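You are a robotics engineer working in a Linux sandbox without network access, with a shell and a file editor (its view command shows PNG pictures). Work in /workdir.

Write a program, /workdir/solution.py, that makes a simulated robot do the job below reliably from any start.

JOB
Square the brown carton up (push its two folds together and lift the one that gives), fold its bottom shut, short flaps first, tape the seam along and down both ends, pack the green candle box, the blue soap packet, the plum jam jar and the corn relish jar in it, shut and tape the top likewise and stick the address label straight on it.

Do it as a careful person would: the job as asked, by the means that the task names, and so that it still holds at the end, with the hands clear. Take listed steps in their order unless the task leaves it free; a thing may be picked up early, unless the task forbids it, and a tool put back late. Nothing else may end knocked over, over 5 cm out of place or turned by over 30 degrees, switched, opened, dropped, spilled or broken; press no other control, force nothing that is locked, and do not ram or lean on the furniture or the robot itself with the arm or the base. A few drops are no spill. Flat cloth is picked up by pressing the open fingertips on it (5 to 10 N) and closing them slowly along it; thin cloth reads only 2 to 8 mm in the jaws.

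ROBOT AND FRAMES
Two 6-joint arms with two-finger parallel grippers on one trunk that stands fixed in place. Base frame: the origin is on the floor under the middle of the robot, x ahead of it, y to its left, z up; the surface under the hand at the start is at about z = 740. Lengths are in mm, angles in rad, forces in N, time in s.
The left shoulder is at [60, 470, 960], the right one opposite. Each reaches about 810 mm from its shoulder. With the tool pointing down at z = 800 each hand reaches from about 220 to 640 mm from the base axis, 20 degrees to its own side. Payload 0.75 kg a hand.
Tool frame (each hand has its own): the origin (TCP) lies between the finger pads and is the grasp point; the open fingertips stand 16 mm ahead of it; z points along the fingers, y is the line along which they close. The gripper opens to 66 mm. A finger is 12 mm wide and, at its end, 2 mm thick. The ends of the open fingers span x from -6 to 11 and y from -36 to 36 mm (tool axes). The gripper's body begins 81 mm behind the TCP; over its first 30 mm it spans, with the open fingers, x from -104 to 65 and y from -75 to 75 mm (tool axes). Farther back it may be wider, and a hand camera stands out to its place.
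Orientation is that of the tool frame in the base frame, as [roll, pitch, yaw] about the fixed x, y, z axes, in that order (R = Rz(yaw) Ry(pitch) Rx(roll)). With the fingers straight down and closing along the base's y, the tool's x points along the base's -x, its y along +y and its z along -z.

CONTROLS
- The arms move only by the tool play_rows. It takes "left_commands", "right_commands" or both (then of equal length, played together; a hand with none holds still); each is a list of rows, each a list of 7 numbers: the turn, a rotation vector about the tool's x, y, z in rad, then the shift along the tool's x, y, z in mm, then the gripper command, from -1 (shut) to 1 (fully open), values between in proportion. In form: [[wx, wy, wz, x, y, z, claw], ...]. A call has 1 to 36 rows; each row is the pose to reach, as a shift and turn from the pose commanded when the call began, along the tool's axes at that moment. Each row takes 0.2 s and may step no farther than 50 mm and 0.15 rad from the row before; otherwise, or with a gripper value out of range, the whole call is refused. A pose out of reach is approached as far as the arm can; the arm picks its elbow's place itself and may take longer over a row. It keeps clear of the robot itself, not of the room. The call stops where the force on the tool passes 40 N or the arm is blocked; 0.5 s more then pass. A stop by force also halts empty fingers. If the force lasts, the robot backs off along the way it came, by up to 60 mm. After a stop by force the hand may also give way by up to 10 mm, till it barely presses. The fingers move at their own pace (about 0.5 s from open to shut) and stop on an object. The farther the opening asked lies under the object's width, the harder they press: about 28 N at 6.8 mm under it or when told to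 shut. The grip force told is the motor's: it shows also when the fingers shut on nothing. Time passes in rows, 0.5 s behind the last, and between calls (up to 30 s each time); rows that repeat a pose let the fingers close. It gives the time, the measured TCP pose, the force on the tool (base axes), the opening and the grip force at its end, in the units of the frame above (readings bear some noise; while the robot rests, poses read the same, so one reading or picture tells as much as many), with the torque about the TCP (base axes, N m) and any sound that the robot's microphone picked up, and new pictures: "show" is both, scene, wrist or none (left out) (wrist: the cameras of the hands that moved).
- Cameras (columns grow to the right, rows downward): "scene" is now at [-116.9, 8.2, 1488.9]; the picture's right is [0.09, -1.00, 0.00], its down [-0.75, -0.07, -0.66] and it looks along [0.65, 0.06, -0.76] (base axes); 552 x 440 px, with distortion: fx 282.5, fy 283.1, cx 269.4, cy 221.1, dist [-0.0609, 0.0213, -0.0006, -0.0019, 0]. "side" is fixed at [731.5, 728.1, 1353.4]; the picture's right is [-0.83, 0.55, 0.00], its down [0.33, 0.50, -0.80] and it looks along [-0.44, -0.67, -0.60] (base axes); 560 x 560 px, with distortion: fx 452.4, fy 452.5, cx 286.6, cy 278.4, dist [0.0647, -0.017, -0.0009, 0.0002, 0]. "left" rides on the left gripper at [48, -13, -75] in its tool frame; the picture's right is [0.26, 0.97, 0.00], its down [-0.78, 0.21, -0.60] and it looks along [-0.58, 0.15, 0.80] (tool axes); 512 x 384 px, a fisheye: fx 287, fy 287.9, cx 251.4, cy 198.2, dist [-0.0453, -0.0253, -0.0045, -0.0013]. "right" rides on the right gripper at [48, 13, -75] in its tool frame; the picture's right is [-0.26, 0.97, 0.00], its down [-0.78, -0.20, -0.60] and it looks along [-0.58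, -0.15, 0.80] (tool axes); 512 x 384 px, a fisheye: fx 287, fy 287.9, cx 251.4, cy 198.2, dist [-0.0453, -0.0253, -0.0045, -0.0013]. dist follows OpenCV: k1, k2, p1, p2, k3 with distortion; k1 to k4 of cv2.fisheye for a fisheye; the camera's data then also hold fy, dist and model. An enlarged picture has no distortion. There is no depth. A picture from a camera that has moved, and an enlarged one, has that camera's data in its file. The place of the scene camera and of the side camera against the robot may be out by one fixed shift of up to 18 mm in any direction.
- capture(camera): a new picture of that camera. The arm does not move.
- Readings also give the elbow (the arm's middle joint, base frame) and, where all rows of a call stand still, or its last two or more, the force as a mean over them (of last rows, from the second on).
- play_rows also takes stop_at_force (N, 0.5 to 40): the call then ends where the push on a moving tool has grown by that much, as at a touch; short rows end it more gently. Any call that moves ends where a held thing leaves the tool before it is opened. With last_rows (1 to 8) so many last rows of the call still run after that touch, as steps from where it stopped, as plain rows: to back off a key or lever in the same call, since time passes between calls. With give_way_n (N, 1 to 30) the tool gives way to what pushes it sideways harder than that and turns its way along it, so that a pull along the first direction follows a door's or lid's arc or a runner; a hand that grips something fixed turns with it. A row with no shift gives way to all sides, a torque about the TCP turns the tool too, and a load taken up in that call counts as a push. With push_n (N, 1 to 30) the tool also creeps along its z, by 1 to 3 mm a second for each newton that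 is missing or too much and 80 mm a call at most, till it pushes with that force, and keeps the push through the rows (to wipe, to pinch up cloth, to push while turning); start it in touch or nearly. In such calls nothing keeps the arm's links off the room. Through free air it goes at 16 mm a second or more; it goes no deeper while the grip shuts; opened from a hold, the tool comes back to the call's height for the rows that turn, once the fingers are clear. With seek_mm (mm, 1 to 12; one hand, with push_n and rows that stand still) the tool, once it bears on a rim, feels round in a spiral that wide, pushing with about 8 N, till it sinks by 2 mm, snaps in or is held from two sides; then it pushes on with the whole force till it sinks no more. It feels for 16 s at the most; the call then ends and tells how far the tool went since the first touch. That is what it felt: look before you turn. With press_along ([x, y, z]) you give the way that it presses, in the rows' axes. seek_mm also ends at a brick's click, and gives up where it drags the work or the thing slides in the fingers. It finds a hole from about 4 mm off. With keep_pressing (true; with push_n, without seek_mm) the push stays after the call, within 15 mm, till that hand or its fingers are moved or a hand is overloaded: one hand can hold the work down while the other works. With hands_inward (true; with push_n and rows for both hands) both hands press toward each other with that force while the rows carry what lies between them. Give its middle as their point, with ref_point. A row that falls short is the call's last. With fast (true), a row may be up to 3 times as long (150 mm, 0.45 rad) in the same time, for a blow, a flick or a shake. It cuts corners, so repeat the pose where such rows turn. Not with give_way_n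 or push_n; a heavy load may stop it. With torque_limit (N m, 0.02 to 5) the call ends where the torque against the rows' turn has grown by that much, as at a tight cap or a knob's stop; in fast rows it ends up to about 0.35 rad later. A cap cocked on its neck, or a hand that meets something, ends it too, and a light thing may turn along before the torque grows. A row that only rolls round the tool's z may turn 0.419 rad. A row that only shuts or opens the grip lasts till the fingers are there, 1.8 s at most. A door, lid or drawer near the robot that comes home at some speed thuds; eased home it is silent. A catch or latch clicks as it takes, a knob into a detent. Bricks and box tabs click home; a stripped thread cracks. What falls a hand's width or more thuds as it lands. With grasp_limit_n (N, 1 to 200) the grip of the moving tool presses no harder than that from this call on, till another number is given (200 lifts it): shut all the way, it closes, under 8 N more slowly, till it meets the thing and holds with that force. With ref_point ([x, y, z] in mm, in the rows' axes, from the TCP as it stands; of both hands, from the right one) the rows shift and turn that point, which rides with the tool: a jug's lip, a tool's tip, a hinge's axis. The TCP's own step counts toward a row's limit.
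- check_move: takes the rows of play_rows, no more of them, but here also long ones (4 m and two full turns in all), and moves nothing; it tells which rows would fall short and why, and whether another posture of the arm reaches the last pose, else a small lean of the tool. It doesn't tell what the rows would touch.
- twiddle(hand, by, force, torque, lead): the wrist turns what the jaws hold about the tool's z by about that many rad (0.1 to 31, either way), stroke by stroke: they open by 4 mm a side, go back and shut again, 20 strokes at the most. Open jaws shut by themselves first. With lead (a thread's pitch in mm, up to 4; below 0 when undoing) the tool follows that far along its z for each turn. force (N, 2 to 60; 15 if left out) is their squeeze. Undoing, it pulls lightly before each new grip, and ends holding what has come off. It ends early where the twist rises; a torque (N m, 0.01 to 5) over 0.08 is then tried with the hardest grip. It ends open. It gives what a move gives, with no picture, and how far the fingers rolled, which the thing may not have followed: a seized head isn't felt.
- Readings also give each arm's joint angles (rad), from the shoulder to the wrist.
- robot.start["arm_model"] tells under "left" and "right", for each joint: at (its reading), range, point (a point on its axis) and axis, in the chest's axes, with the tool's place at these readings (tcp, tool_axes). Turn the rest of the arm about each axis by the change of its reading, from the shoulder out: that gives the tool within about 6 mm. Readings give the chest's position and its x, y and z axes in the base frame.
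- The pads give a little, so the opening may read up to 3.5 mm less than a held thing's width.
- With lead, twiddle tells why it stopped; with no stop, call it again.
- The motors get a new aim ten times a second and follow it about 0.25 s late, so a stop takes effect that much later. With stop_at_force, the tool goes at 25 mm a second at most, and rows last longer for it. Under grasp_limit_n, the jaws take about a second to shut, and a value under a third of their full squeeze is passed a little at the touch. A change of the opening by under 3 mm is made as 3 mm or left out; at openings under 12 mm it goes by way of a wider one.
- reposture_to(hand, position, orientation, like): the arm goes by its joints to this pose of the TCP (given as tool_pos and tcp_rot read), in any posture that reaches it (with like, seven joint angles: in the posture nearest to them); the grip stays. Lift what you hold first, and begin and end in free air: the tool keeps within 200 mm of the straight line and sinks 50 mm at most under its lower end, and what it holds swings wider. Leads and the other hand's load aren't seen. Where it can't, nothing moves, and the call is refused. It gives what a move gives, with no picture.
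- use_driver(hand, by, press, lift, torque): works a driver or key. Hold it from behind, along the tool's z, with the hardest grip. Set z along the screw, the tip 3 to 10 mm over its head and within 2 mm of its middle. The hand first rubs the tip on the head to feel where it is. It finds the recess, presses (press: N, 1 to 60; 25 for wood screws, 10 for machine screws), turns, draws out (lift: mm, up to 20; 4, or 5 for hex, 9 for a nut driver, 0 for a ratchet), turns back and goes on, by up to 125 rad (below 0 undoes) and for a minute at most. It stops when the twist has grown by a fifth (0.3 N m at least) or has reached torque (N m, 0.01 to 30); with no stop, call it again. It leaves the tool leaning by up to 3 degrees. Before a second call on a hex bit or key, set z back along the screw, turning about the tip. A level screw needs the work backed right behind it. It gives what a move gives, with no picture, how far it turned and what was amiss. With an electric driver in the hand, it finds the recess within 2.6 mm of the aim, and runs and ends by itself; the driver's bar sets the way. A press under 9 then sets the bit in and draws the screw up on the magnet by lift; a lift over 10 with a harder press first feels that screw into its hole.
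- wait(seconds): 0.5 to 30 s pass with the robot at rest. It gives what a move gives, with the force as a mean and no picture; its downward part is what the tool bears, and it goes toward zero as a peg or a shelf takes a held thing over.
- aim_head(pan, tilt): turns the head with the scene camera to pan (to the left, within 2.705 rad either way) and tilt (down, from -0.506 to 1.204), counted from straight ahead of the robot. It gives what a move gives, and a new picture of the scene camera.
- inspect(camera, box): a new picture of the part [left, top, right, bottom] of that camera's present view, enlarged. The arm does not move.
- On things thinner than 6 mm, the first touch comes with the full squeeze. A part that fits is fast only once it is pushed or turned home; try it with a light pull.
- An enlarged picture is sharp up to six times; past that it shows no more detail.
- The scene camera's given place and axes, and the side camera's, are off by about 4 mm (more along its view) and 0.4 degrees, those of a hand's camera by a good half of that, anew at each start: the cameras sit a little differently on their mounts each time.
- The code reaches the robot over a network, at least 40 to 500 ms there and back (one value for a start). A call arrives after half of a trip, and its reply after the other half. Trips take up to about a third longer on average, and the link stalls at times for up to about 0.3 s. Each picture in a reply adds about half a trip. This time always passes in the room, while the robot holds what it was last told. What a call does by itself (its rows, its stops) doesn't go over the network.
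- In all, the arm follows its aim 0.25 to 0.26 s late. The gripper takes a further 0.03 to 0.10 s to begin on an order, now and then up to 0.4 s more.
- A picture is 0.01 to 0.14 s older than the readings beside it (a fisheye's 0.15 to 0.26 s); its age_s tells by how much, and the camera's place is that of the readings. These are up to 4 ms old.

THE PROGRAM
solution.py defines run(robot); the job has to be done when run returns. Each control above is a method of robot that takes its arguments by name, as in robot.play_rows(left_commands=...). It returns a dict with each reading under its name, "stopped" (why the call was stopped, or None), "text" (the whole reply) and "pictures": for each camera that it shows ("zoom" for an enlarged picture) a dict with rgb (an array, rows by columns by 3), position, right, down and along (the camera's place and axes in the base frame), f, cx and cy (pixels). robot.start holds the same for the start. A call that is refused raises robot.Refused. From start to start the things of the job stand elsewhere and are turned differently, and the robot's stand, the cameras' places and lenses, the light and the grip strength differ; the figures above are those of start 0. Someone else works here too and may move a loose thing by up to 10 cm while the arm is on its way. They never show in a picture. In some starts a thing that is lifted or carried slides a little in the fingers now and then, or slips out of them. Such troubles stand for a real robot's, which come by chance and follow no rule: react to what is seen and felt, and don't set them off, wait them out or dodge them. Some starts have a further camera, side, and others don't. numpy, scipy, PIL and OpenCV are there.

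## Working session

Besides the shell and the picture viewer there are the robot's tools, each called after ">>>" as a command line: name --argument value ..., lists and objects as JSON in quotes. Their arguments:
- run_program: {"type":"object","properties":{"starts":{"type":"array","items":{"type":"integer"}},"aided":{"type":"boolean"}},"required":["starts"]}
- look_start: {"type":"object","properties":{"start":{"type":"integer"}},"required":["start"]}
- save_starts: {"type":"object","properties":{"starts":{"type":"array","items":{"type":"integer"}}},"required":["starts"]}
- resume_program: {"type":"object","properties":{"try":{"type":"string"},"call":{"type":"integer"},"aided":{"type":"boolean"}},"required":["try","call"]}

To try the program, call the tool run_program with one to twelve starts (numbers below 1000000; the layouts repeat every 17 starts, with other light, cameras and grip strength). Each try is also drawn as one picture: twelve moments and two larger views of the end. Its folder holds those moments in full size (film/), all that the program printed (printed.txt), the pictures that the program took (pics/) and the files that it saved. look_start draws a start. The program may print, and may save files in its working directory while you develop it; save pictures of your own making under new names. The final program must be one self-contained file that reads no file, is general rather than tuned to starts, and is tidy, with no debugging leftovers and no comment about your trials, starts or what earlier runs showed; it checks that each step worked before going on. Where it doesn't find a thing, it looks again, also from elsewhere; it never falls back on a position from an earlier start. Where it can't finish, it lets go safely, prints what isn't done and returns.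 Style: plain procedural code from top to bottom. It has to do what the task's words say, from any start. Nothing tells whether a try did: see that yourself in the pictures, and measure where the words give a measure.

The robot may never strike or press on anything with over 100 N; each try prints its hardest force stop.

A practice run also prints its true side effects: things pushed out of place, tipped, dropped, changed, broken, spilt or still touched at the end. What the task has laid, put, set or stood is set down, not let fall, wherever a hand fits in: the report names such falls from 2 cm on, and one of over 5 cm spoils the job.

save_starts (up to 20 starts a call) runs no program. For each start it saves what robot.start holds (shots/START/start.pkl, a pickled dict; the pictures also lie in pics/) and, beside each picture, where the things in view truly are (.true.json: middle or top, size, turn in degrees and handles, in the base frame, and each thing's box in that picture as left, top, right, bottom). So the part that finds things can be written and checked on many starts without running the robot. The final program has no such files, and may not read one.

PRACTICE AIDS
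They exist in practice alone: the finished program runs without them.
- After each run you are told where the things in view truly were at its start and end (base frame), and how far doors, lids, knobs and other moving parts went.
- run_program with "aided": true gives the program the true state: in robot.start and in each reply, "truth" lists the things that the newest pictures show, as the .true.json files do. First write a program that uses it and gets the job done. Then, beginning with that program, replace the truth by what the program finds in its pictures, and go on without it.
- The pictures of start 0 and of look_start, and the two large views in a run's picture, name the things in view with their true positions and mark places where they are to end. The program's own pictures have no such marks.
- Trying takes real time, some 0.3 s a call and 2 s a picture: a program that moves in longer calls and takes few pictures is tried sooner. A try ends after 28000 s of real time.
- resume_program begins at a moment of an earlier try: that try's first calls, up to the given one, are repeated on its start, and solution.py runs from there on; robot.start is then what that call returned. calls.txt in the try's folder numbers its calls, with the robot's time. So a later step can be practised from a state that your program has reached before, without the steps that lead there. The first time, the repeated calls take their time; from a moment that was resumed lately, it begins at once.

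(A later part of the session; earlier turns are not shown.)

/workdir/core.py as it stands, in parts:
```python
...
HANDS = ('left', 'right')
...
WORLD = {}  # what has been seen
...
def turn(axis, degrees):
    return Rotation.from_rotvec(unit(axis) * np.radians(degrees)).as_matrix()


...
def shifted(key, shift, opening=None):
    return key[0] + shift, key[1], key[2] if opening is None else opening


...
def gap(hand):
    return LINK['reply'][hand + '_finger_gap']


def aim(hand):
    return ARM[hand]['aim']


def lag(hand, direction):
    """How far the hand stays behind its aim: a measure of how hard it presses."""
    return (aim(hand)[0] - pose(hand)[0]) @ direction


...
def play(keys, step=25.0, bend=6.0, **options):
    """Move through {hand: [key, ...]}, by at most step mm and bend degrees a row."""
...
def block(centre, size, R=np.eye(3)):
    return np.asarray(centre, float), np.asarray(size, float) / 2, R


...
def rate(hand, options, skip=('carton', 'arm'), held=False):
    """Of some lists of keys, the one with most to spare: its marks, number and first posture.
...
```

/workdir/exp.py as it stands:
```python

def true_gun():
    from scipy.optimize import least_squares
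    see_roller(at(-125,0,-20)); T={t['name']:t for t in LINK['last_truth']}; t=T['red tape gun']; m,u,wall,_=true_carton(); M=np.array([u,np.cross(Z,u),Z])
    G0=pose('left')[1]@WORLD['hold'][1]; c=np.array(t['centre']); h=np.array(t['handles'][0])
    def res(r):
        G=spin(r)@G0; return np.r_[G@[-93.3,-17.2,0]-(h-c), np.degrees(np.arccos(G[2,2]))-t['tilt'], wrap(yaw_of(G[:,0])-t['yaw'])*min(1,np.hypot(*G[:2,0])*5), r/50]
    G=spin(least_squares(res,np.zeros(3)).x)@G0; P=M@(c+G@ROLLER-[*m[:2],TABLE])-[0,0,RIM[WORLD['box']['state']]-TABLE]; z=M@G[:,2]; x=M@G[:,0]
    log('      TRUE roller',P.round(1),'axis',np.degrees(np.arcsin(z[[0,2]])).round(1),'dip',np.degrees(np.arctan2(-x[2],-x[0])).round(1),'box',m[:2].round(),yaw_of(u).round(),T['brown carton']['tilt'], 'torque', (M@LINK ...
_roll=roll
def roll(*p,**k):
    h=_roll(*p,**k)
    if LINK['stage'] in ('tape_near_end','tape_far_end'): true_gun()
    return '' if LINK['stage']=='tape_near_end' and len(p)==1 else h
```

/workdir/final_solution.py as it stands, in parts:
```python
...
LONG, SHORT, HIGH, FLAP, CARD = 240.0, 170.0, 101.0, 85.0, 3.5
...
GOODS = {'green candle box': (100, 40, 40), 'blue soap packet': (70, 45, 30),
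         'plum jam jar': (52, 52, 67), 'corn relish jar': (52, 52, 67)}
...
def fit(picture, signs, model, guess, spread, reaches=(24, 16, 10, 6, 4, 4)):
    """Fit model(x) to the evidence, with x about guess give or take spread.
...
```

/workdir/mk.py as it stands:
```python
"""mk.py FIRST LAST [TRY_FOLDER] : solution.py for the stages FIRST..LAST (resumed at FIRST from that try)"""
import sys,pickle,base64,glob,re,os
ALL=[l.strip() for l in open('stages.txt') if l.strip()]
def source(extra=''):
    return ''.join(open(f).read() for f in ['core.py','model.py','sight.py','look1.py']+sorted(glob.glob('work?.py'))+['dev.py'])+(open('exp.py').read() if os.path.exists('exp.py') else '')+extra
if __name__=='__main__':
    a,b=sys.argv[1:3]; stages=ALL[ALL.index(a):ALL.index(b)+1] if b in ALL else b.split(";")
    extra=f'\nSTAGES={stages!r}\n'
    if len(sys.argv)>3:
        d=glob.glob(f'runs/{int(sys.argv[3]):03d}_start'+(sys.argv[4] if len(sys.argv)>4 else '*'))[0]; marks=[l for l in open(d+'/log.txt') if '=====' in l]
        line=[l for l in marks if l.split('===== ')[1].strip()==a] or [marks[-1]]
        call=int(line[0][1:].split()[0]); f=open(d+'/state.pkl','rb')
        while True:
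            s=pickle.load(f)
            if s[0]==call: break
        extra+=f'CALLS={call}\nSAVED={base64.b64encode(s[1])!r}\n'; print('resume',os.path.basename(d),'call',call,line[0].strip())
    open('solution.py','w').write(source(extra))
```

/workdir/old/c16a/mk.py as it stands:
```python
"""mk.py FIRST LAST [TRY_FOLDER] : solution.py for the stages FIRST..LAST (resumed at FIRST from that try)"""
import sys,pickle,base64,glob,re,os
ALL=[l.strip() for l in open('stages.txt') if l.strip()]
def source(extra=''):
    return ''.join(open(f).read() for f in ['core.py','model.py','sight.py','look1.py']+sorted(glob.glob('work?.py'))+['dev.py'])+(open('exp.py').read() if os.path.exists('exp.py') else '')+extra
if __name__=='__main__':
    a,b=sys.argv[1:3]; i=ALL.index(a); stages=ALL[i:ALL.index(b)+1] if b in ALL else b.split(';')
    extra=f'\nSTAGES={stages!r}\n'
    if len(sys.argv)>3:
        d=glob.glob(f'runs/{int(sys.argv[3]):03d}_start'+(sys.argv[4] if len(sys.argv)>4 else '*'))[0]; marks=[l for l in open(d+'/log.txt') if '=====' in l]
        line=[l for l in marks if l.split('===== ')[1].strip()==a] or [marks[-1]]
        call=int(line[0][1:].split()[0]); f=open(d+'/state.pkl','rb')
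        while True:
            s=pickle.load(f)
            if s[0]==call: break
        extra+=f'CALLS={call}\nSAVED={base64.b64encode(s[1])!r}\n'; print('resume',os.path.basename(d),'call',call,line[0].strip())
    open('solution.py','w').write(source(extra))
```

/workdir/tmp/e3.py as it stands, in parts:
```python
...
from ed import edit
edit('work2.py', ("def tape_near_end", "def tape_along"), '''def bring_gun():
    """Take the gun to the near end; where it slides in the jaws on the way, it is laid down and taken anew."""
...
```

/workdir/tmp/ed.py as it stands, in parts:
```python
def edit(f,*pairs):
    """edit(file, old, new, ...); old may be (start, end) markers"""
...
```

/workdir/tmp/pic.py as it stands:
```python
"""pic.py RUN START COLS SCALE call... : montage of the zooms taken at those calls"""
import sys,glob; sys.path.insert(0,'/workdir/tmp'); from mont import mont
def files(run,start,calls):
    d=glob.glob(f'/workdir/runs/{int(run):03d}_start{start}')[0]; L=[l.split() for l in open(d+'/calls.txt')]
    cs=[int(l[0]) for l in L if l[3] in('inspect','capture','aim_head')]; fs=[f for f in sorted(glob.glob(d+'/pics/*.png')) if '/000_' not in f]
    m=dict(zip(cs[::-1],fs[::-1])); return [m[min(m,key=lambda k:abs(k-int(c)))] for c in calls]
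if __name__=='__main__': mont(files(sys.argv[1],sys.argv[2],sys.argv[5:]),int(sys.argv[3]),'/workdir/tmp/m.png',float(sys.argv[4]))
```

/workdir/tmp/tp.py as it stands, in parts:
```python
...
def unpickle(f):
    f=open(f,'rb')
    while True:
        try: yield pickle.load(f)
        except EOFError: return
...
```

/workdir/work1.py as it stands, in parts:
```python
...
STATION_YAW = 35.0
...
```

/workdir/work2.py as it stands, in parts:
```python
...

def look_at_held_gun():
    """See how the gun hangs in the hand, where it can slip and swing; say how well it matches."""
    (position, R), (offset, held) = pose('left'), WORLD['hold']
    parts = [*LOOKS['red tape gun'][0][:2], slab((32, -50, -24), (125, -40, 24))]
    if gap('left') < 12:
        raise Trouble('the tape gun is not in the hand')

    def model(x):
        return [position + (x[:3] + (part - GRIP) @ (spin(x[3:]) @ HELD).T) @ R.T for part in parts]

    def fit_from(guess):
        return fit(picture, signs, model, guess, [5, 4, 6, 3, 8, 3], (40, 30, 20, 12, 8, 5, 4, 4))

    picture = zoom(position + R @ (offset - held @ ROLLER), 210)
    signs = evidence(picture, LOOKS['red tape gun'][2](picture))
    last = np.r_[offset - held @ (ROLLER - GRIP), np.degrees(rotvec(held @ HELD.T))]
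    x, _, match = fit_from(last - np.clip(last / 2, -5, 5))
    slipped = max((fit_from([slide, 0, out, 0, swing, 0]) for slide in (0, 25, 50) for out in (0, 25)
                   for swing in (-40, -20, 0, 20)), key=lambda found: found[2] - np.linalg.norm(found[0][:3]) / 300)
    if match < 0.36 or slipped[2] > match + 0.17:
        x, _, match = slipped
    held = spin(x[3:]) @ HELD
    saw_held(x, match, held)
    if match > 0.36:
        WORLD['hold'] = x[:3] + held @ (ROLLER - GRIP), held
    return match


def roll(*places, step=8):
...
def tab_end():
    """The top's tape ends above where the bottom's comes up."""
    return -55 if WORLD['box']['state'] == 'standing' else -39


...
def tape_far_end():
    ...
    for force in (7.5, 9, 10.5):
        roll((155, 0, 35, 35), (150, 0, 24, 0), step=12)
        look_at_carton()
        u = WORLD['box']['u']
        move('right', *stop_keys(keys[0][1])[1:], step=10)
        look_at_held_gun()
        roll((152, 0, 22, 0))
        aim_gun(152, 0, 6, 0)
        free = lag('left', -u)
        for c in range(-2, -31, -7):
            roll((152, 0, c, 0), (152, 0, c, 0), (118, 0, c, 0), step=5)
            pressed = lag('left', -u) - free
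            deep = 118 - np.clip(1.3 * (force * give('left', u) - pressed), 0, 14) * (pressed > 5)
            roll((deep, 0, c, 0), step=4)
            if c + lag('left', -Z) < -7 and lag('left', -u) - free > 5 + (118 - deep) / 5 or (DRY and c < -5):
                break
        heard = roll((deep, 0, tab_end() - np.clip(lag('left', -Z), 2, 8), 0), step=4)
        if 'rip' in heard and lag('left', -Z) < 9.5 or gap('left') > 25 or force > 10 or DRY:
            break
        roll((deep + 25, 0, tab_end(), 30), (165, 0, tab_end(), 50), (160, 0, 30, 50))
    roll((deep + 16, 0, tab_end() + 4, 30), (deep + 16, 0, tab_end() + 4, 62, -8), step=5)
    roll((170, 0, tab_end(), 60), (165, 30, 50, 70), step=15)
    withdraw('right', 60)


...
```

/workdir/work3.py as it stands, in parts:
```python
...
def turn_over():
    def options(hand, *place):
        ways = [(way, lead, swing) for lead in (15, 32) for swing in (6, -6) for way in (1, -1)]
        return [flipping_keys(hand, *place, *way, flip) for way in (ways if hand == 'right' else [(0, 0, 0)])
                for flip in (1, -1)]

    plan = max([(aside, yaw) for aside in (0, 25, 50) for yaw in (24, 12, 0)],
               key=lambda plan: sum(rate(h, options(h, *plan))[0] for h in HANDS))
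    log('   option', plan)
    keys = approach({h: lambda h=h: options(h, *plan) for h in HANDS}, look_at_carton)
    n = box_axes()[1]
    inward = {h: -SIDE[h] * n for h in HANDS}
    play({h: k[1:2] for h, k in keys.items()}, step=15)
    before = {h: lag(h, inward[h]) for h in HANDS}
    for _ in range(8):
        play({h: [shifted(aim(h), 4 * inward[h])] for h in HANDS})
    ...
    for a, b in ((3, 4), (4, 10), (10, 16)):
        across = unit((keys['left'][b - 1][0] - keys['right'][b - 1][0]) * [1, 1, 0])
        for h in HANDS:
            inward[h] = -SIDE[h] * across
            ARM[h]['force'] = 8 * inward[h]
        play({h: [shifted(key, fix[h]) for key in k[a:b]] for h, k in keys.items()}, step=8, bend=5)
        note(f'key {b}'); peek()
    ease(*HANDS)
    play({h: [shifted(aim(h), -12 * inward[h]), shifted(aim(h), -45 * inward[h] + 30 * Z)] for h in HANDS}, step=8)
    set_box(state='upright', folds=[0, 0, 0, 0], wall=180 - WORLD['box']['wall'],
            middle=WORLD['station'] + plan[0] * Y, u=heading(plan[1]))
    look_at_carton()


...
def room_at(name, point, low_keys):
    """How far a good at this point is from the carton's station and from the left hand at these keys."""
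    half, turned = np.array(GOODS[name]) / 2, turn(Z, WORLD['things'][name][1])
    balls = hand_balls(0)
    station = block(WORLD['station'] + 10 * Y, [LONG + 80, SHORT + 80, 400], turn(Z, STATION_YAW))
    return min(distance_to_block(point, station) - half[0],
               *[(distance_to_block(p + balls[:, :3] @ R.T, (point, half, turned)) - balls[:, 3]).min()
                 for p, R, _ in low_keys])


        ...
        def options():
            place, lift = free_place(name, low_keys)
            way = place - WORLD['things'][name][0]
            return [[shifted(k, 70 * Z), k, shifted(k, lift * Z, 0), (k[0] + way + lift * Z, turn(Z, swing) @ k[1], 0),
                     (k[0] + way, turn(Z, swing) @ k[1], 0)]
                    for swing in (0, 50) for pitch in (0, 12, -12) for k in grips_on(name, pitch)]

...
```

```bash
cd /workdir && export OMP_NUM_THREADS=1 && rm exp.py && cat > tmp/e1.py <<'E'
import sys; sys.path.insert(0,'tmp'); from ed import edit
edit('work2.py', "def look_at_held_gun():", '''def pried():
    """The angle by which the gun's handle has levered the jaws open."""
    return np.interp(gap('left'), [22, 23, 24.6, 26.9, 30.1], [0, 5, 11, 18, 26])


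def look_at_held_gun():''',
"return fit(picture, signs, model, guess, [5, 4, 6, 3, 8, 3], (40,", "return fit(picture, signs, model, [*guess[:5], pried()], [5, 4, 6, 3, 8, 3], (40,",
"fit_from([slide, 0, out, 0, swing, 0])", "fit_from([slide, 0, out, 0, swing])",
"free = lag('left', -u)\n", "free, level = lag('left', -u), pried()\n",
'''            if c + lag('left', -Z) < -7 and lag''', '''            sunk = 3.4 * (pried() - level)
            if sunk > 30 or c + lag('left', -Z) < -7 and lag''',
"roll((deep, 0, tab_end() - np.clip(lag('left', -Z), 2, 8), 0), step=4)", "roll((deep, 0, tab_end() + sunk / 2 - np.clip(lag('left', -Z), 2, 8), 0), step=4)",
"or gap('left') > 25 or force", "or sunk > 30 or force")
E
python3 tmp/e1.py; cat > tmp/mv.py <<'E'
"""mv.py RUN: when loose things moved, by truth"""
import sys; sys.path.insert(0,'/workdir/tmp')
from tp import *
for d in sorted(glob.glob(f'runs/{int(sys.argv[1]):03d}_start*')):
    last={}; out=[]
    try: S=list(unpickle(d+'/truth.pkl'))
    except FileNotFoundError: continue
    for call,stage,truth,arms,box in S:
        for t in truth:
            n=t['name']
            if n not in (*GOODS,'address label') : continue
            c=np.array(t['centre'])
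            if n in last and np.linalg.norm(c-last[n][1])>4 and abs(c[2]-last[n][1][2])<3 and abs(c[2]-(815 if 'label' in n else 740+GOODS[n][2]/2))<2.5: out.append(f"{n.split()[-2]}@{last[n][0]}-{call}({stage[:12]}){(c-last[n][1])[:2]}")
            last[n]=(call,c)
    print(d[5:],*out)
E
python3 tmp/mv.py 102;python3 tmp/mv.py 97
```

```text
102_start101 address@305-307(turn_over)[  8. -41.] address@310-320(turn_for_tap)[ 3. -5.]
102_start76 relish@50-63(square_up)[ -3. 211.]
102_start78 candle@49-58(open_carton)[-59.  -1.] relish@58-69(free_carton)[146. 147.]
102_start80
102_start87 soap@50-61(free_carton)[-125.  209.] soap@372-380(pack,'blue s)[85.  4.]
102_start88 relish@51-60(open_carton)[28. 74.] soap@60-71(square_up)[-29. 254.]
102_start89
102_start90
102_start91 relish@50-61(open_carton)[122. 118.] soap@61-70(free_carton)[13. 46.]
102_start92
102_start94 relish@51-61(open_carton)[149.  90.] soap@61-72(square_up)[-83. 313.]
097_start51 candle@337-341(pack,'green )[38. 76.]
097_start68 relish@68-77(square_up)[-36.  -1.]
097_start72 soap@63-76(square_up)[-70. 237.] soap@355-358(pack,'blue s)[ 32. -67.]
097_start74 relish@51-63(open_carton)[121. 119.] soap@63-74(free_carton)[14. 46.]
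097_start75
097_start76 relish@50-63(square_up)[ -3. 208.]
097_start78 candle@49-59(open_carton)[-58.   0.] relish@59-68(free_carton)[148. 151.]
097_start79
097_start80 jam@363-366(pack,'plum j)[ -2. -99.]
097_start81 jam@51-61(square_up)[-105.   74.]
097_start83 jam@53-61(free_carton)[90. 76.]
097_start84 address@292-294(turn_over)[  7. -35.] address@297-305(turn_for_tap)[ 4. -6.]
```

```bash
cd /workdir && export OMP_NUM_THREADS=1 && grep -h -B7 -A3 "TROUBLE" runs/102_start78/log.txt | cut -c1-260 | sed 's/  */ /g'; echo; grep -h -B12 -A12 "TROUBLE stopped in row 1 (right" runs/102_start90/log.txt | cut -c1-200 | sed 's/  */ /g' | grep -v "saw "; python3 dry.py | grep -v "option"
```

```text
[157 239.5] look [ 447. -122.] yaw 85 wall 126 m 0.93 err [-7. -2. -0. -1.] 
[157 239.5] stand_up right option 1/36 margin 0.73 q4 0.62 elbow 1.06 {}
[160 249.8] look [ 447. -123.] yaw 85 wall 125 m 0.91 err [-7. -1. -0. -1.] 
[164 254.3] pinched l: e=[-2.1 3.8 -6.7] F=[-2. 2. -2.] gap=0 r: e=[-0. 1.5 0.3] F=[ 1. 1. -2.] gap=3
[169 269.7] true [384. 3.] yaw 36 wall 86 bbf=-2
[169 269.7] down l: e=[-0. -0.3 -1.7] F=[4. 2. 2.] gap=0 r: e=[ 1.4 2.6 14.8] F=[-2. -1. 16.] gap=2
[170 269.7] !! ["right hand out of reach, approached as far as the arm can: row 1 (row 1: the arm can't take that pose from this posture; short by 0.0 mm and 0.052 rad)"]
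[170 271.8] TROUBLE the right hand fell short open_carton:1387 g:2415 stand_up:1372 jaws:294 move:282 play:272
[177 283.0] marks [ 8175. 4339. 4950. 5960. 8138. 11051.]
[178 283.0] look [375. -0.] yaw 35 wall 87 m 0.89 err [-2. 0. -1. 5.] 
[179 283.0] saw tape [619. 277. -99.] m 0.63
--
[472 804.7] in corn relish jar [ 1. 18. -66.] -26 0
[472 804.7] ===== seal2
[472 804.7] ===== shut_top()
[472 804.7] shut_top left option 1/8 margin 0.47 q4 0.89 elbow 0.84 {}
[473 807.6] shut_top right option 0/8 margin 0.79 q4 0.36 elbow 1.64 {}
[475 813.3] look [397. -12.] yaw 43 wall 88 m 0.86 err [-5. -1. 0. 0.] btf=-48 ftf=-41
[480 816.6] !! ['stopped in row 23 (right hand): the force on the tool passed its limit at 44 N (the readings are from after the stop); the commanded pose is now the measured one']
[480 821.8] TROUBLE stopped in row 23 (right hand): the force on the tool passed its limit at 44 N (the readings are from after the stop); the commanded pose is now the measured one seal:2272 g:2415 shut_top:2093 play:275
[487 836.9] marks [4937.]
[488 836.9] look [396. -11.] yaw 44 wall 89 m 0.76 err [-12. -7. -0. -3.] 
[489 836.9] saw tape [601. 284. -99.] m 0.74

[141 258.7] look [370. 6.] yaw 91 wall 124 m 0.84 err [ 2. -1. 0. -1.] 
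[147 267.5] pinched l: e=[ 0.4 4.3 -2.8] F=[ 1. -2. -1.] gap=0 r: e=[0.9 0.9 1.3] F=[ 0. 1. -4.] gap=4
[152 280.9] true [355. -2.] yaw 35 wall 87 bbf=-2
[152 280.9] down l: e=[-1. 0.7 -0.7] F=[ 4. -0. 2.] gap=0 r: e=[0.9 2.5 6.7] F=[1. 2. 3.] gap=3
[155 285.2] look [359. -3.] yaw 35 wall 88 m 0.89 err [ 3. -1. -0. 1.] 
[155 285.2] ===== fold_bottom_short_flaps
[155 285.2] fold_bottom_short_flaps left option 0/12 margin 0.45 q4 1.53 elbow 0.82 {}
[157 292.5] look [359. -2.] yaw 35 wall 88 m 0.90 err [ 3. -1. -0. 1.] 
[162 299.1] look [363. 2.] yaw 35 wall 87 m 0.92 err [ 4. -1. -0. 1.] 
[162 299.1] fold_bottom_short_flaps right option 0/2 margin 0.97 q4 0.55 elbow 1.76 {}
[164 306.7] look [364. 1.] yaw 35 wall 87 m 0.82 err [ 5. -2. 0. 0.] 
[170 319.2] !! ['stopped in row 1 (right hand): the force on the tool passed its limit at 45 N (the readings are from after the stop); the commanded pose is now the measured one']
[170 320.6] TROUBLE stopped in row 1 (right hand): the force on the tool passed its limit at 45 N (the readings are from after the stop); the commanded pose is now the measured one fold_bottom_short_f
[178 341.6] marks [8712.]
[179 341.6] look [399. -87.] yaw 61 wall 87 m 0.87 err [ 7. -0. 0. 0.] rbf=64
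[180 341.6] fold_bottom_short_flaps left option 5/12 margin 0.46 q4 1.50 elbow 0.42 {}
[182 351.6] look [398. -86.] yaw 61 wall 87 m 0.86 err [ 5. -0. 0. 1.] bbf=-2 rbf=64
[188 361.2] look [362. 5.] yaw 35 wall 87 m 0.82 err [ 4. -1. -1. 1.] bbf=-2 rbf=64
[188 361.2] fold_bottom_short_flaps right option 0/2 margin 0.96 q4 0.54 elbow 1.75 {}
[190 370.1] look [362. 4.] yaw 36 wall 86 m 0.67 err [ 4. -2. -0. -1.] bbf=-2 rbf=64
--- 0: 314 calls 794.4 s, cpu 9 lay_label:l(arm=-12)
--- 1: 316 calls 799.8 s, cpu 10 lay_label:l(arm=-12)
--- 2: 321 calls 827.6 s, cpu 9 pack,'corn relish jar':l5(carton=-6) lay_label:l(arm=-12)
--- 3: 325 calls 832.2 s, cpu 10 pack,'blue soap packet':l7(carton=-1) lay_label:l(arm=-12)
--- 4: 325 calls 833.8 s, cpu 9 pack,'green candle box':l8(jam=-3) pack,'blue soap packet':l7(stand=-18) lay_label:l(arm=-12)
--- 5: 334 calls 827.2 s, cpu 11 lay_label:l(arm=-12)
--- 6: 329 calls 837.2 s, cpu 10 pack,'green candle box':l8(relish=-3) lay_label:l(arm=-13)
--- 7: 308 calls 788.2 s, cpu 9 lay_label:l(arm=-12)
--- 8: 318 calls 830.8 s, cpu 10 lay_label:l(arm=-14)
--- 9: 323 calls 825.8 s, cpu 9 lay_label:l(arm=-12)
--- 10: 335 calls 836.2 s, cpu 11 open_carton:r(feeder=-17) pack,'corn relish jar':l5(carton=-21) lay_label:l(arm=-12)
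--- 11: 327 calls 834.0 s, cpu 11 open_carton:r(feeder=-17) pack,'green candle box':l8(jam=-5) lay_label:l(arm=-13)
--- 12: 320 calls 800.4 s, cpu 9 lay_label:l(arm=-12)
--- 13: 313 calls 805.6 s, cpu 9 lay_label:l(arm=-12)
--- 14: 324 calls 823.6 s, cpu 11 pack,'green candle box':l8(jam=-6) pack,'blue soap packet':l7(carton=-3) lay_label:l(arm=-12)
--- 15: 331 calls 842.0 s, cpu 11 lay_label:l(arm=-13)
--- 16: 310 calls 787.2 s, cpu 9 turn_over:r(table=-8,feeder=-7) lay_label:l(arm=-12)
```

```bash
cd /workdir && export OMP_NUM_THREADS=1 && cat > tmp/e1.py <<'E'
import sys; sys.path.insert(0,'tmp'); from ed import edit
edit('work3.py', "for aside in (0, 25, 50) for yaw", "for aside in (0, 25, 50, 75, 100) for yaw",
"key=lambda plan: sum(rate(h, options(h, *plan))[0] for h in HANDS))", "key=lambda plan: sum(rate(h, options(h, *plan))[0] for h in HANDS) - plan[0] / 50)",
"block(WORLD['station'] + 10 * Y, [LONG + 80, SHORT + 80, 400], turn(Z, STATION_YAW))", "block(WORLD['station'] + 14 * Y, [LONG + 80, SHORT + 84, 400], turn(Z, 39))")
E
python3 tmp/e1.py; grep -h "option (" runs/102_start*/log.txt | cut -c1-60 | tr '\n' ' '; python3 tmp/pic.py 102 101 3 1.0 303 305 307;  python3 dry.py | cut -c1-200 | sed 's/  */ /g' | tr '\n' ' ' | sed 's/--- /\n/g; s/option//g'
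```

```text
[285 565.0]    option (50, 24) [329 566.2]    option (0, 24) [344 574.0]    option (0, 24) [280 590.0]    option (25, 24) [304 535.2]    option (0, 24) [309 678.1]    option (0, 24) [434 875.0]    option (0, 24) [435 849.0]    option (0, 24) [268 530.7]    option (0, 24) [295 577.2]    option (0, 24) 
0: 314 calls 794.4 s, cpu 10 lay_label:l(arm=-12)  : drag [30.4 0. 0. ]  : yaw 35  tape_near_end : check [-36. 19. 25.] margin 0.79 q4 0.90 elbow 1.59 {'arm': -24}  tape_near_end : check [-116. 5. 24.] margin 0.86 q4 0.78 elbow 1.56 {'arm': -27}   (0, 24)  : yaw 41  tape_near_end : check [-36. 19. 25.] margin 0.59 q4 1.14 elbow 1.56 {'arm': -24}  tape_near_end : check [-116. 5. 24.] margin 0.65 q4 1.05 elbow 1.55 {'arm': -27} 
1: 316 calls 799.8 s, cpu 10 lay_label:l(arm=-12)  : slide blue soap packet [410. 298.] [429. 328.] 7.0 [3, 26]  : yaw 34  tape_near_end : check [-36. 19. 25.] margin 0.79 q4 0.90 elbow 1.59 {'arm': -24}  tape_near_end : check [-116. 5. 24.] margin 0.86 q4 0.78 elbow 1.56 {'arm': -27}   (0, 24)  : yaw 41  tape_near_end : check [-36. 19. 25.] margin 0.59 q4 1.14 elbow 1.56 {'arm': -24}  tape_near_end : check [-116. 5. 24.] margin 0.65 q4 1.05 elbow 1.55 {'arm': -27} 
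2: 321 calls 827.6 s, cpu 10 pack,'corn relish jar':l5(carton=-6) lay_label:l(arm=-12)  : slide blue soap packet [468. 209.] [347. 434.] 85.0 [-5, 139]  : yaw 34  tape_near_end : check [-36. 19. 25.] margin 0.78 q4 0.88 elbow 1.58 {'arm': -24}  tape_near_end : check [-116. 5. 24.] margin 0.86 q4 0.76 elbow 1.55 {'arm': -27}   (0, 24)  : yaw 41  tape_near_end : check [-36. 19. 25.] margin 0.57 q4 1.12 elbow 1.53 {'arm': -24}  tape_near_end : check [-116. 5. 24.] margin 0.63 q4 1.03 elbow 1.52 {'arm': -27} 
3: 325 calls 832.2 s, cpu 11 pack,'blue soap packet':l7(carton=-1) lay_label:l(arm=-12)  : slide corn relish jar [305. 205.] [365. 445.] 85.0 [-25, 114]  : slide blue soap packet [410. 198.] [311. 258.] 7.0 [-47, 35]  : yaw 34  tape_near_end : check [-36. 19. 25.] margin 0.79 q4 0.90 elbow 1.59 {'arm': -24}  tape_near_end : check [-116. 5. 24.] margin 0.86 q4 0.78 elbow 1.56 {'arm': -27}   (0, 24)  : yaw 41  tape_near_end : check [-36. 19. 25.] margin 0.59 q4 1.14 elbow 1.56 {'arm': -24}  tape_near_end : check [-116. 5. 24.] margin 0.65 q4 1.05 elbow 1.55 {'arm': -27} 
4: 325 calls 833.8 s, cpu 10 pack,'green candle box':l8(jam=-3) pack,'blue soap packet':l7(stand=-18) lay_label:l(arm=-12)  : drag [26.6 36.3 0. ]  : slide blue soap packet [314. 245.] [240. 470.] 85.0 [2, 127]  : yaw 36  tape_near_end : check [-36. 19. 25.] margin 0.79 q4 0.90 elbow 1.59 {'arm': -24}  tape_near_end : check [-116. 5. 24.] margin 0.86 q4 0.78 elbow 1.56 {'arm': -27}   (0, 24)  : yaw 41  tape_near_end : check [-36. 19. 25.] margin 0.59 q4 1.14 elbow 1.56 {'arm': -24}  tape_near_end : check [-116. 5. 24.] margin 0.65 q4 1.05 elbow 1.55 {'arm': -27} 
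5: 334 calls 827.2 s, cpu 12 lay_label:l(arm=-12)  : drag [35.5 0. 0. ]  : drag [-0. 31.3 0. ]  : yaw 40  tape_near_end : check [-36. 19. 25.] margin 0.73 q4 0.98 elbow 1.49 {'arm': -24}  tape_near_end : check [-116. 5. 24.] margin 0.80 q4 0.87 elbow 1.46 {'arm': -27}   (0, 24)  : yaw 45  tape_near_end : check [-36. 19. 25.] margin 0.57 q4 1.17 elbow 1.53 {'arm': -24}  tape_near_end : check [-116. 5. 24.] margin 0.63 q4 1.08 elbow 1.52 {'arm': -27} 
6: 329 calls 837.2 s, cpu 11 pack,'green candle box':l8(relish=-3) lay_label:l(arm=-13)  : slide corn relish jar [242. 206.] [347. 476.] 85.0 [-10, 159]  : slide blue soap packet [327. 176.] [358. 296.] 7.0 [-16, 31]  : drag [59.5 0. 0. ]  : yaw 34  tape_near_end : check [-36. 19. 25.] margin 0.79 q4 0.90 elbow 1.59 {'arm': -24}  tape_near_end : check [-116. 5. 24.] margin 0.86 q4 0.78 elbow 1.56 {'arm': -27}   (0, 24)  : yaw 41  tape_near_end : check [-36. 19. 25.] margin 0.59 q4 1.14 elbow 1.56 {'arm': -24}  tape_near_end : check [-116. 5. 24.] margin 0.65 q4 1.05 elbow 1.55 {'arm': -27} 
7: 308 calls 788.2 s, cpu 10 lay_label:l(arm=-12)  : yaw 34  tape_near_end : check [-36. 19. 25.] margin 0.79 q4 0.90 elbow 1.59 {'arm': -24}  tape_near_end : check [-116. 5. 24.] margin 0.86 q4 0.78 elbow 1.56 {'arm': -27}   (0, 24)  : yaw 41  tape_near_end : check [-36. 19. 25.] margin 0.59 q4 1.14 elbow 1.56 {'arm': -24}  tape_near_end : check [-116. 5. 24.] margin 0.65 q4 1.05 elbow 1.55 {'arm': -27} 
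8: 318 calls 830.8 s, cpu 10 lay_label:l(arm=-14)  : slide corn relish jar [398. 206.] [412. 401.] 85.0 [-11, 130]  : yaw 34  tape_near_end : check [-36. 19. 25.] margin 0.77 q4 0.86 elbow 1.57 {'arm': -24}  tape_near_end : check [-116. 5. 24.] margin 0.85 q4 0.74 elbow 1.54 {'arm': -27}   (0, 24)  : yaw 41  tape_near_end : check [-36. 19. 25.] margin 0.55 q4 1.09 elbow 1.49 {'arm': -24}  tape_near_end : check [-116. 5. 24.] margin 0.61 q4 1.00 elbow 1.48 {'arm': -27} 
9: 323 calls 827.6 s, cpu 9 lay_label:l(arm=-12)  : slide corn relish jar [360. 135.] [360. 420.] 85.0 [-48, 119]  : slide blue soap packet [472. 110.] [510. 215.] 7.0 [-69, 26]  : yaw 34  tape_near_end : check [-36. 19. 25.] margin 0.78 q4 0.87 elbow 1.58 {'arm': -24}  tape_near_end : check [-116. 5. 24.] margin 0.86 q4 0.75 elbow 1.55 {'arm': -27}   (0, 24)  : yaw 41  tape_near_end : check [-36. 19. 25.] margin 0.56 q4 1.11 elbow 1.51 {'arm': -24}  tape_near_end : check [-116. 5. 24.] margin 0.62 q4 1.01 elbow 1.50 {'arm': -27} 
10: 335 calls 836.6 s, cpu 11 open_carton:r(feeder=-17) lay_label:l(arm=-12)  : slide green candle box [422. 253.] [490. 283.] 7.0 [-13, 34]  : slide corn relish jar [340. 148.] [370. 268.] 7.0 [-20, 24]  : drag [ 2.8 53.2 -0. ]  : drag [ 1.6 30.2 -0. ]  : yaw 34  tape_near_end : check [-36. 19. 25.] margin 0.77 q4 0.86 elbow 1.57 {'arm': -24}  tape_near_end : check [-116. 5. 24.] margin 0.85 q4 0.74 elbow 1.54 {'arm': -27}   (0, 24)  : yaw 41  tape_near_end : check [-36. 19. 25.] margin 0.55 q4 1.09 elbow 1.49 {'arm': -24}  tape_near_end : check [-116. 5. 24.] margin 0.61 q4 1.00 elbow 1.48 {'arm': -27} 
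11: 327 calls 834.0 s, cpu 11 open_carton:r(feeder=-17) pack,'green candle box':l8(jam=-5) lay_label:l(arm=-13)  : slide corn relish jar [273. 312.] [273. 537.] 85.0 [1, 158]  : drag [38.5 49.9 0. ]  : drag [-5.9 33.5 0. ]  : yaw 34  tape_near_end : check [-36. 19. 25.] margin 0.79 q4 0.90 elbow 1.59 {'arm': -24}  tape_near_end : check [-116. 5. 24.] margin 0.86 q4 0.78 elbow 1.56 {'arm': -27}   (0, 24)  : yaw 41  tape_near_end : check [-36. 19. 25.] margin 0.59 q4 1.14 elbow 1.56 {'arm': -24}  tape_near_end : check [-116. 5. 24.] margin 0.65 q4 1.05 elbow 1.55 {'arm': -27} 
12: 320 calls 800.4 s, cpu 10 lay_label:l(arm=-12)  : yaw 38  tape_near_end : check [-36. 19. 25.] margin 0.73 q4 0.96 elbow 1.50 {'arm': -24}  tape_near_end : check [-116. 5. 24.] margin 0.81 q4 0.85 elbow 1.47 {'arm': -27}   (25, 24)  : yaw 42  tape_near_end : check [-36. 19. 25.] margin 0.58 q4 1.15 elbow 1.55 {'arm': -24}  tape_near_end : check [-116. 5. 24.] margin 0.64 q4 1.06 elbow 1.54 {'arm': -27} 
13: 313 calls 805.6 s, cpu 9 lay_label:l(arm=-12)  : yaw 34  tape_near_end : check [-36. 19. 25.] margin 0.78 q4 0.87 elbow 1.57 {'arm': -24}  tape_near_end : check [-116. 5. 24.] margin 0.85 q4 0.75 elbow 1.55 {'arm': -27}   (25, 24)  : yaw 41  tape_near_end : check [-36. 19. 25.] margin 0.56 q4 1.10 elbow 1.51 {'arm': -24}  tape_near_end : check [-116. 5. 24.] margin 0.62 q4 1.01 elbow 1.50 {'arm': -27} 
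14: 324 calls 826.2 s, cpu 11 pack,'green candle box':l8(jam=-6) pack,'blue soap packet':l7(carton=-3) lay_label:l(arm=-12)  : slide corn relish jar [335. 171.] [453. 261.] 7.0 [-16, 35]  : drag [24.5 0. 0. ]  : yaw 34  tape_near_end : check [-36. 19. 25.] margin 0.79 q4 0.90 elbow 1.59 {'arm': -24}  tape_near_end : check [-116. 5. 24.] margin 0.86 q4 0.78 elbow 1.56 {'arm': -27}   (0, 24)  : yaw 41  tape_near_end : check [-36. 19. 25.] margin 0.59 q4 1.14 elbow 1.56 {'arm': -24}  tape_near_end : check [-116. 5. 24.] margin 0.65 q4 1.05 elbow 1.55 {'arm': -27} 
15: 331 calls 842.0 s, cpu 11 lay_label:l(arm=-13)  : slide plum jam jar [313. 335.] [394. 380.] 7.0 [2, 47]  : slide corn relish jar [274. 252.] [274. 372.] 7.0 [-1, 26]  : drag [23.4 31.8 0. ]  : yaw 34  tape_near_end : check [-36. 19. 25.] margin 0.79 q4 0.90 elbow 1.59 {'arm': -24}  tape_near_end : check [-116. 5. 24.] margin 0.86 q4 0.78 elbow 1.56 {'arm': -27}   (0, 24)  : yaw 41  tape_near_end : check [-36. 19. 25.] margin 0.59 q4 1.14 elbow 1.56 {'arm': -24}  tape_near_end : check [-116. 5. 24.] margin 0.65 q4 1.05 elbow 1.55 {'arm': -27} 
16: 310 calls 787.2 s, cpu 9 turn_over:r(table=-8,feeder=-7) lay_label:l(arm=-12)  : yaw 34  tape_near_end : check [-36. 19. 25.] margin 0.79 q4 0.90 elbow 1.59 {'arm': -24}  tape_near_end : check [-116. 5. 24.] margin 0.86 q4 0.78 elbow 1.56 {'arm': -27}   (50, 24)  : yaw 41  tape_near_end : check [-36. 19. 25.] margin 0.59 q4 1.14 elbow 1.56 {'arm': -24}  tape_near_end : check [-116. 5. 24.] margin 0.65 q4 1.05 elbow 1.55 {'arm': -27} 
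```

View /workdir/tmp/m.png

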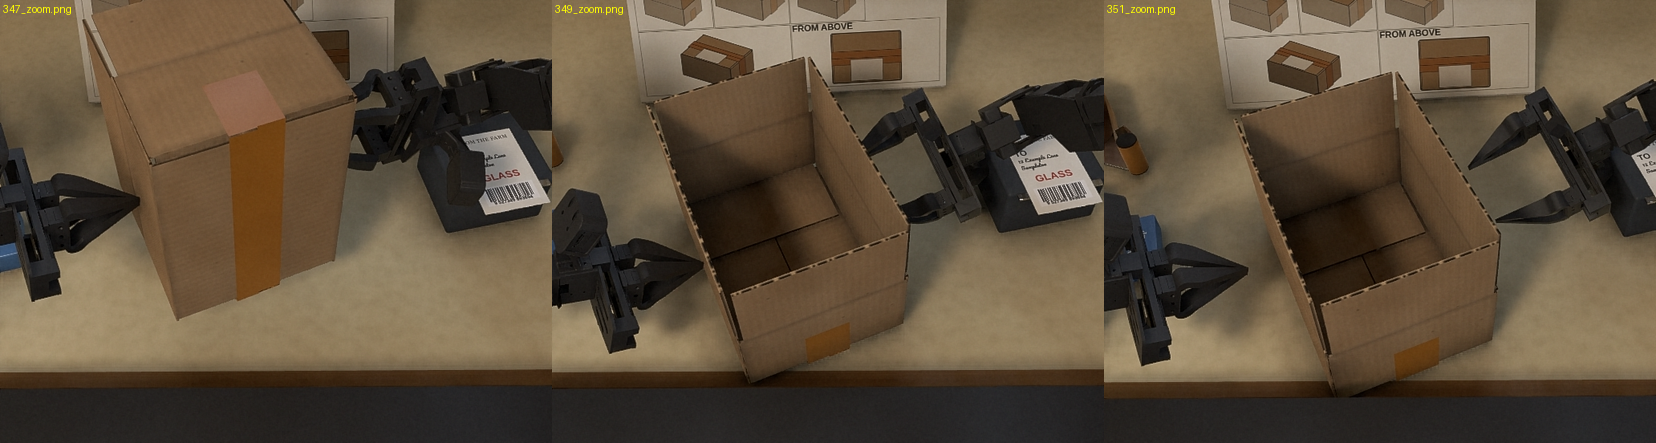

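```bash
cd /workdir && export OMP_NUM_THREADS=1 && cat > tmp/e1.py <<'E'
import sys; sys.path.insert(0,'tmp'); from ed import edit
edit('work3.py', "for aside in (0, 25, 50, 75, 100) for yaw", "for aside in (0, 25, 50) for yaw",
"key=lambda plan: sum(rate(h, options(h, *plan))[0] for h in HANDS) - plan[0] / 50)", "key=lambda plan: sum(rate(h, options(h, *plan))[0] for h in HANDS))",
"play({h: [shifted(aim(h), -12 * inward[h]), shifted(aim(h), -45 * inward[h] + 30 * Z)] for h in HANDS}, step=8)",
"play({h: [shifted(aim(h), up * Z - out * inward[h]) for out, up in ((12, 0), (18, 60), (45, 85))] for h in HANDS},\n         step=10)")
E
python3 tmp/e1.py; python3 dry.py 16 | head -1; python3 mk.py survey press_label
```

```text
--- 16: 310 calls 784.6 s, cpu 8 turn_over:r(table=-8,feeder=-7) lay_label:l(arm=-12)
```

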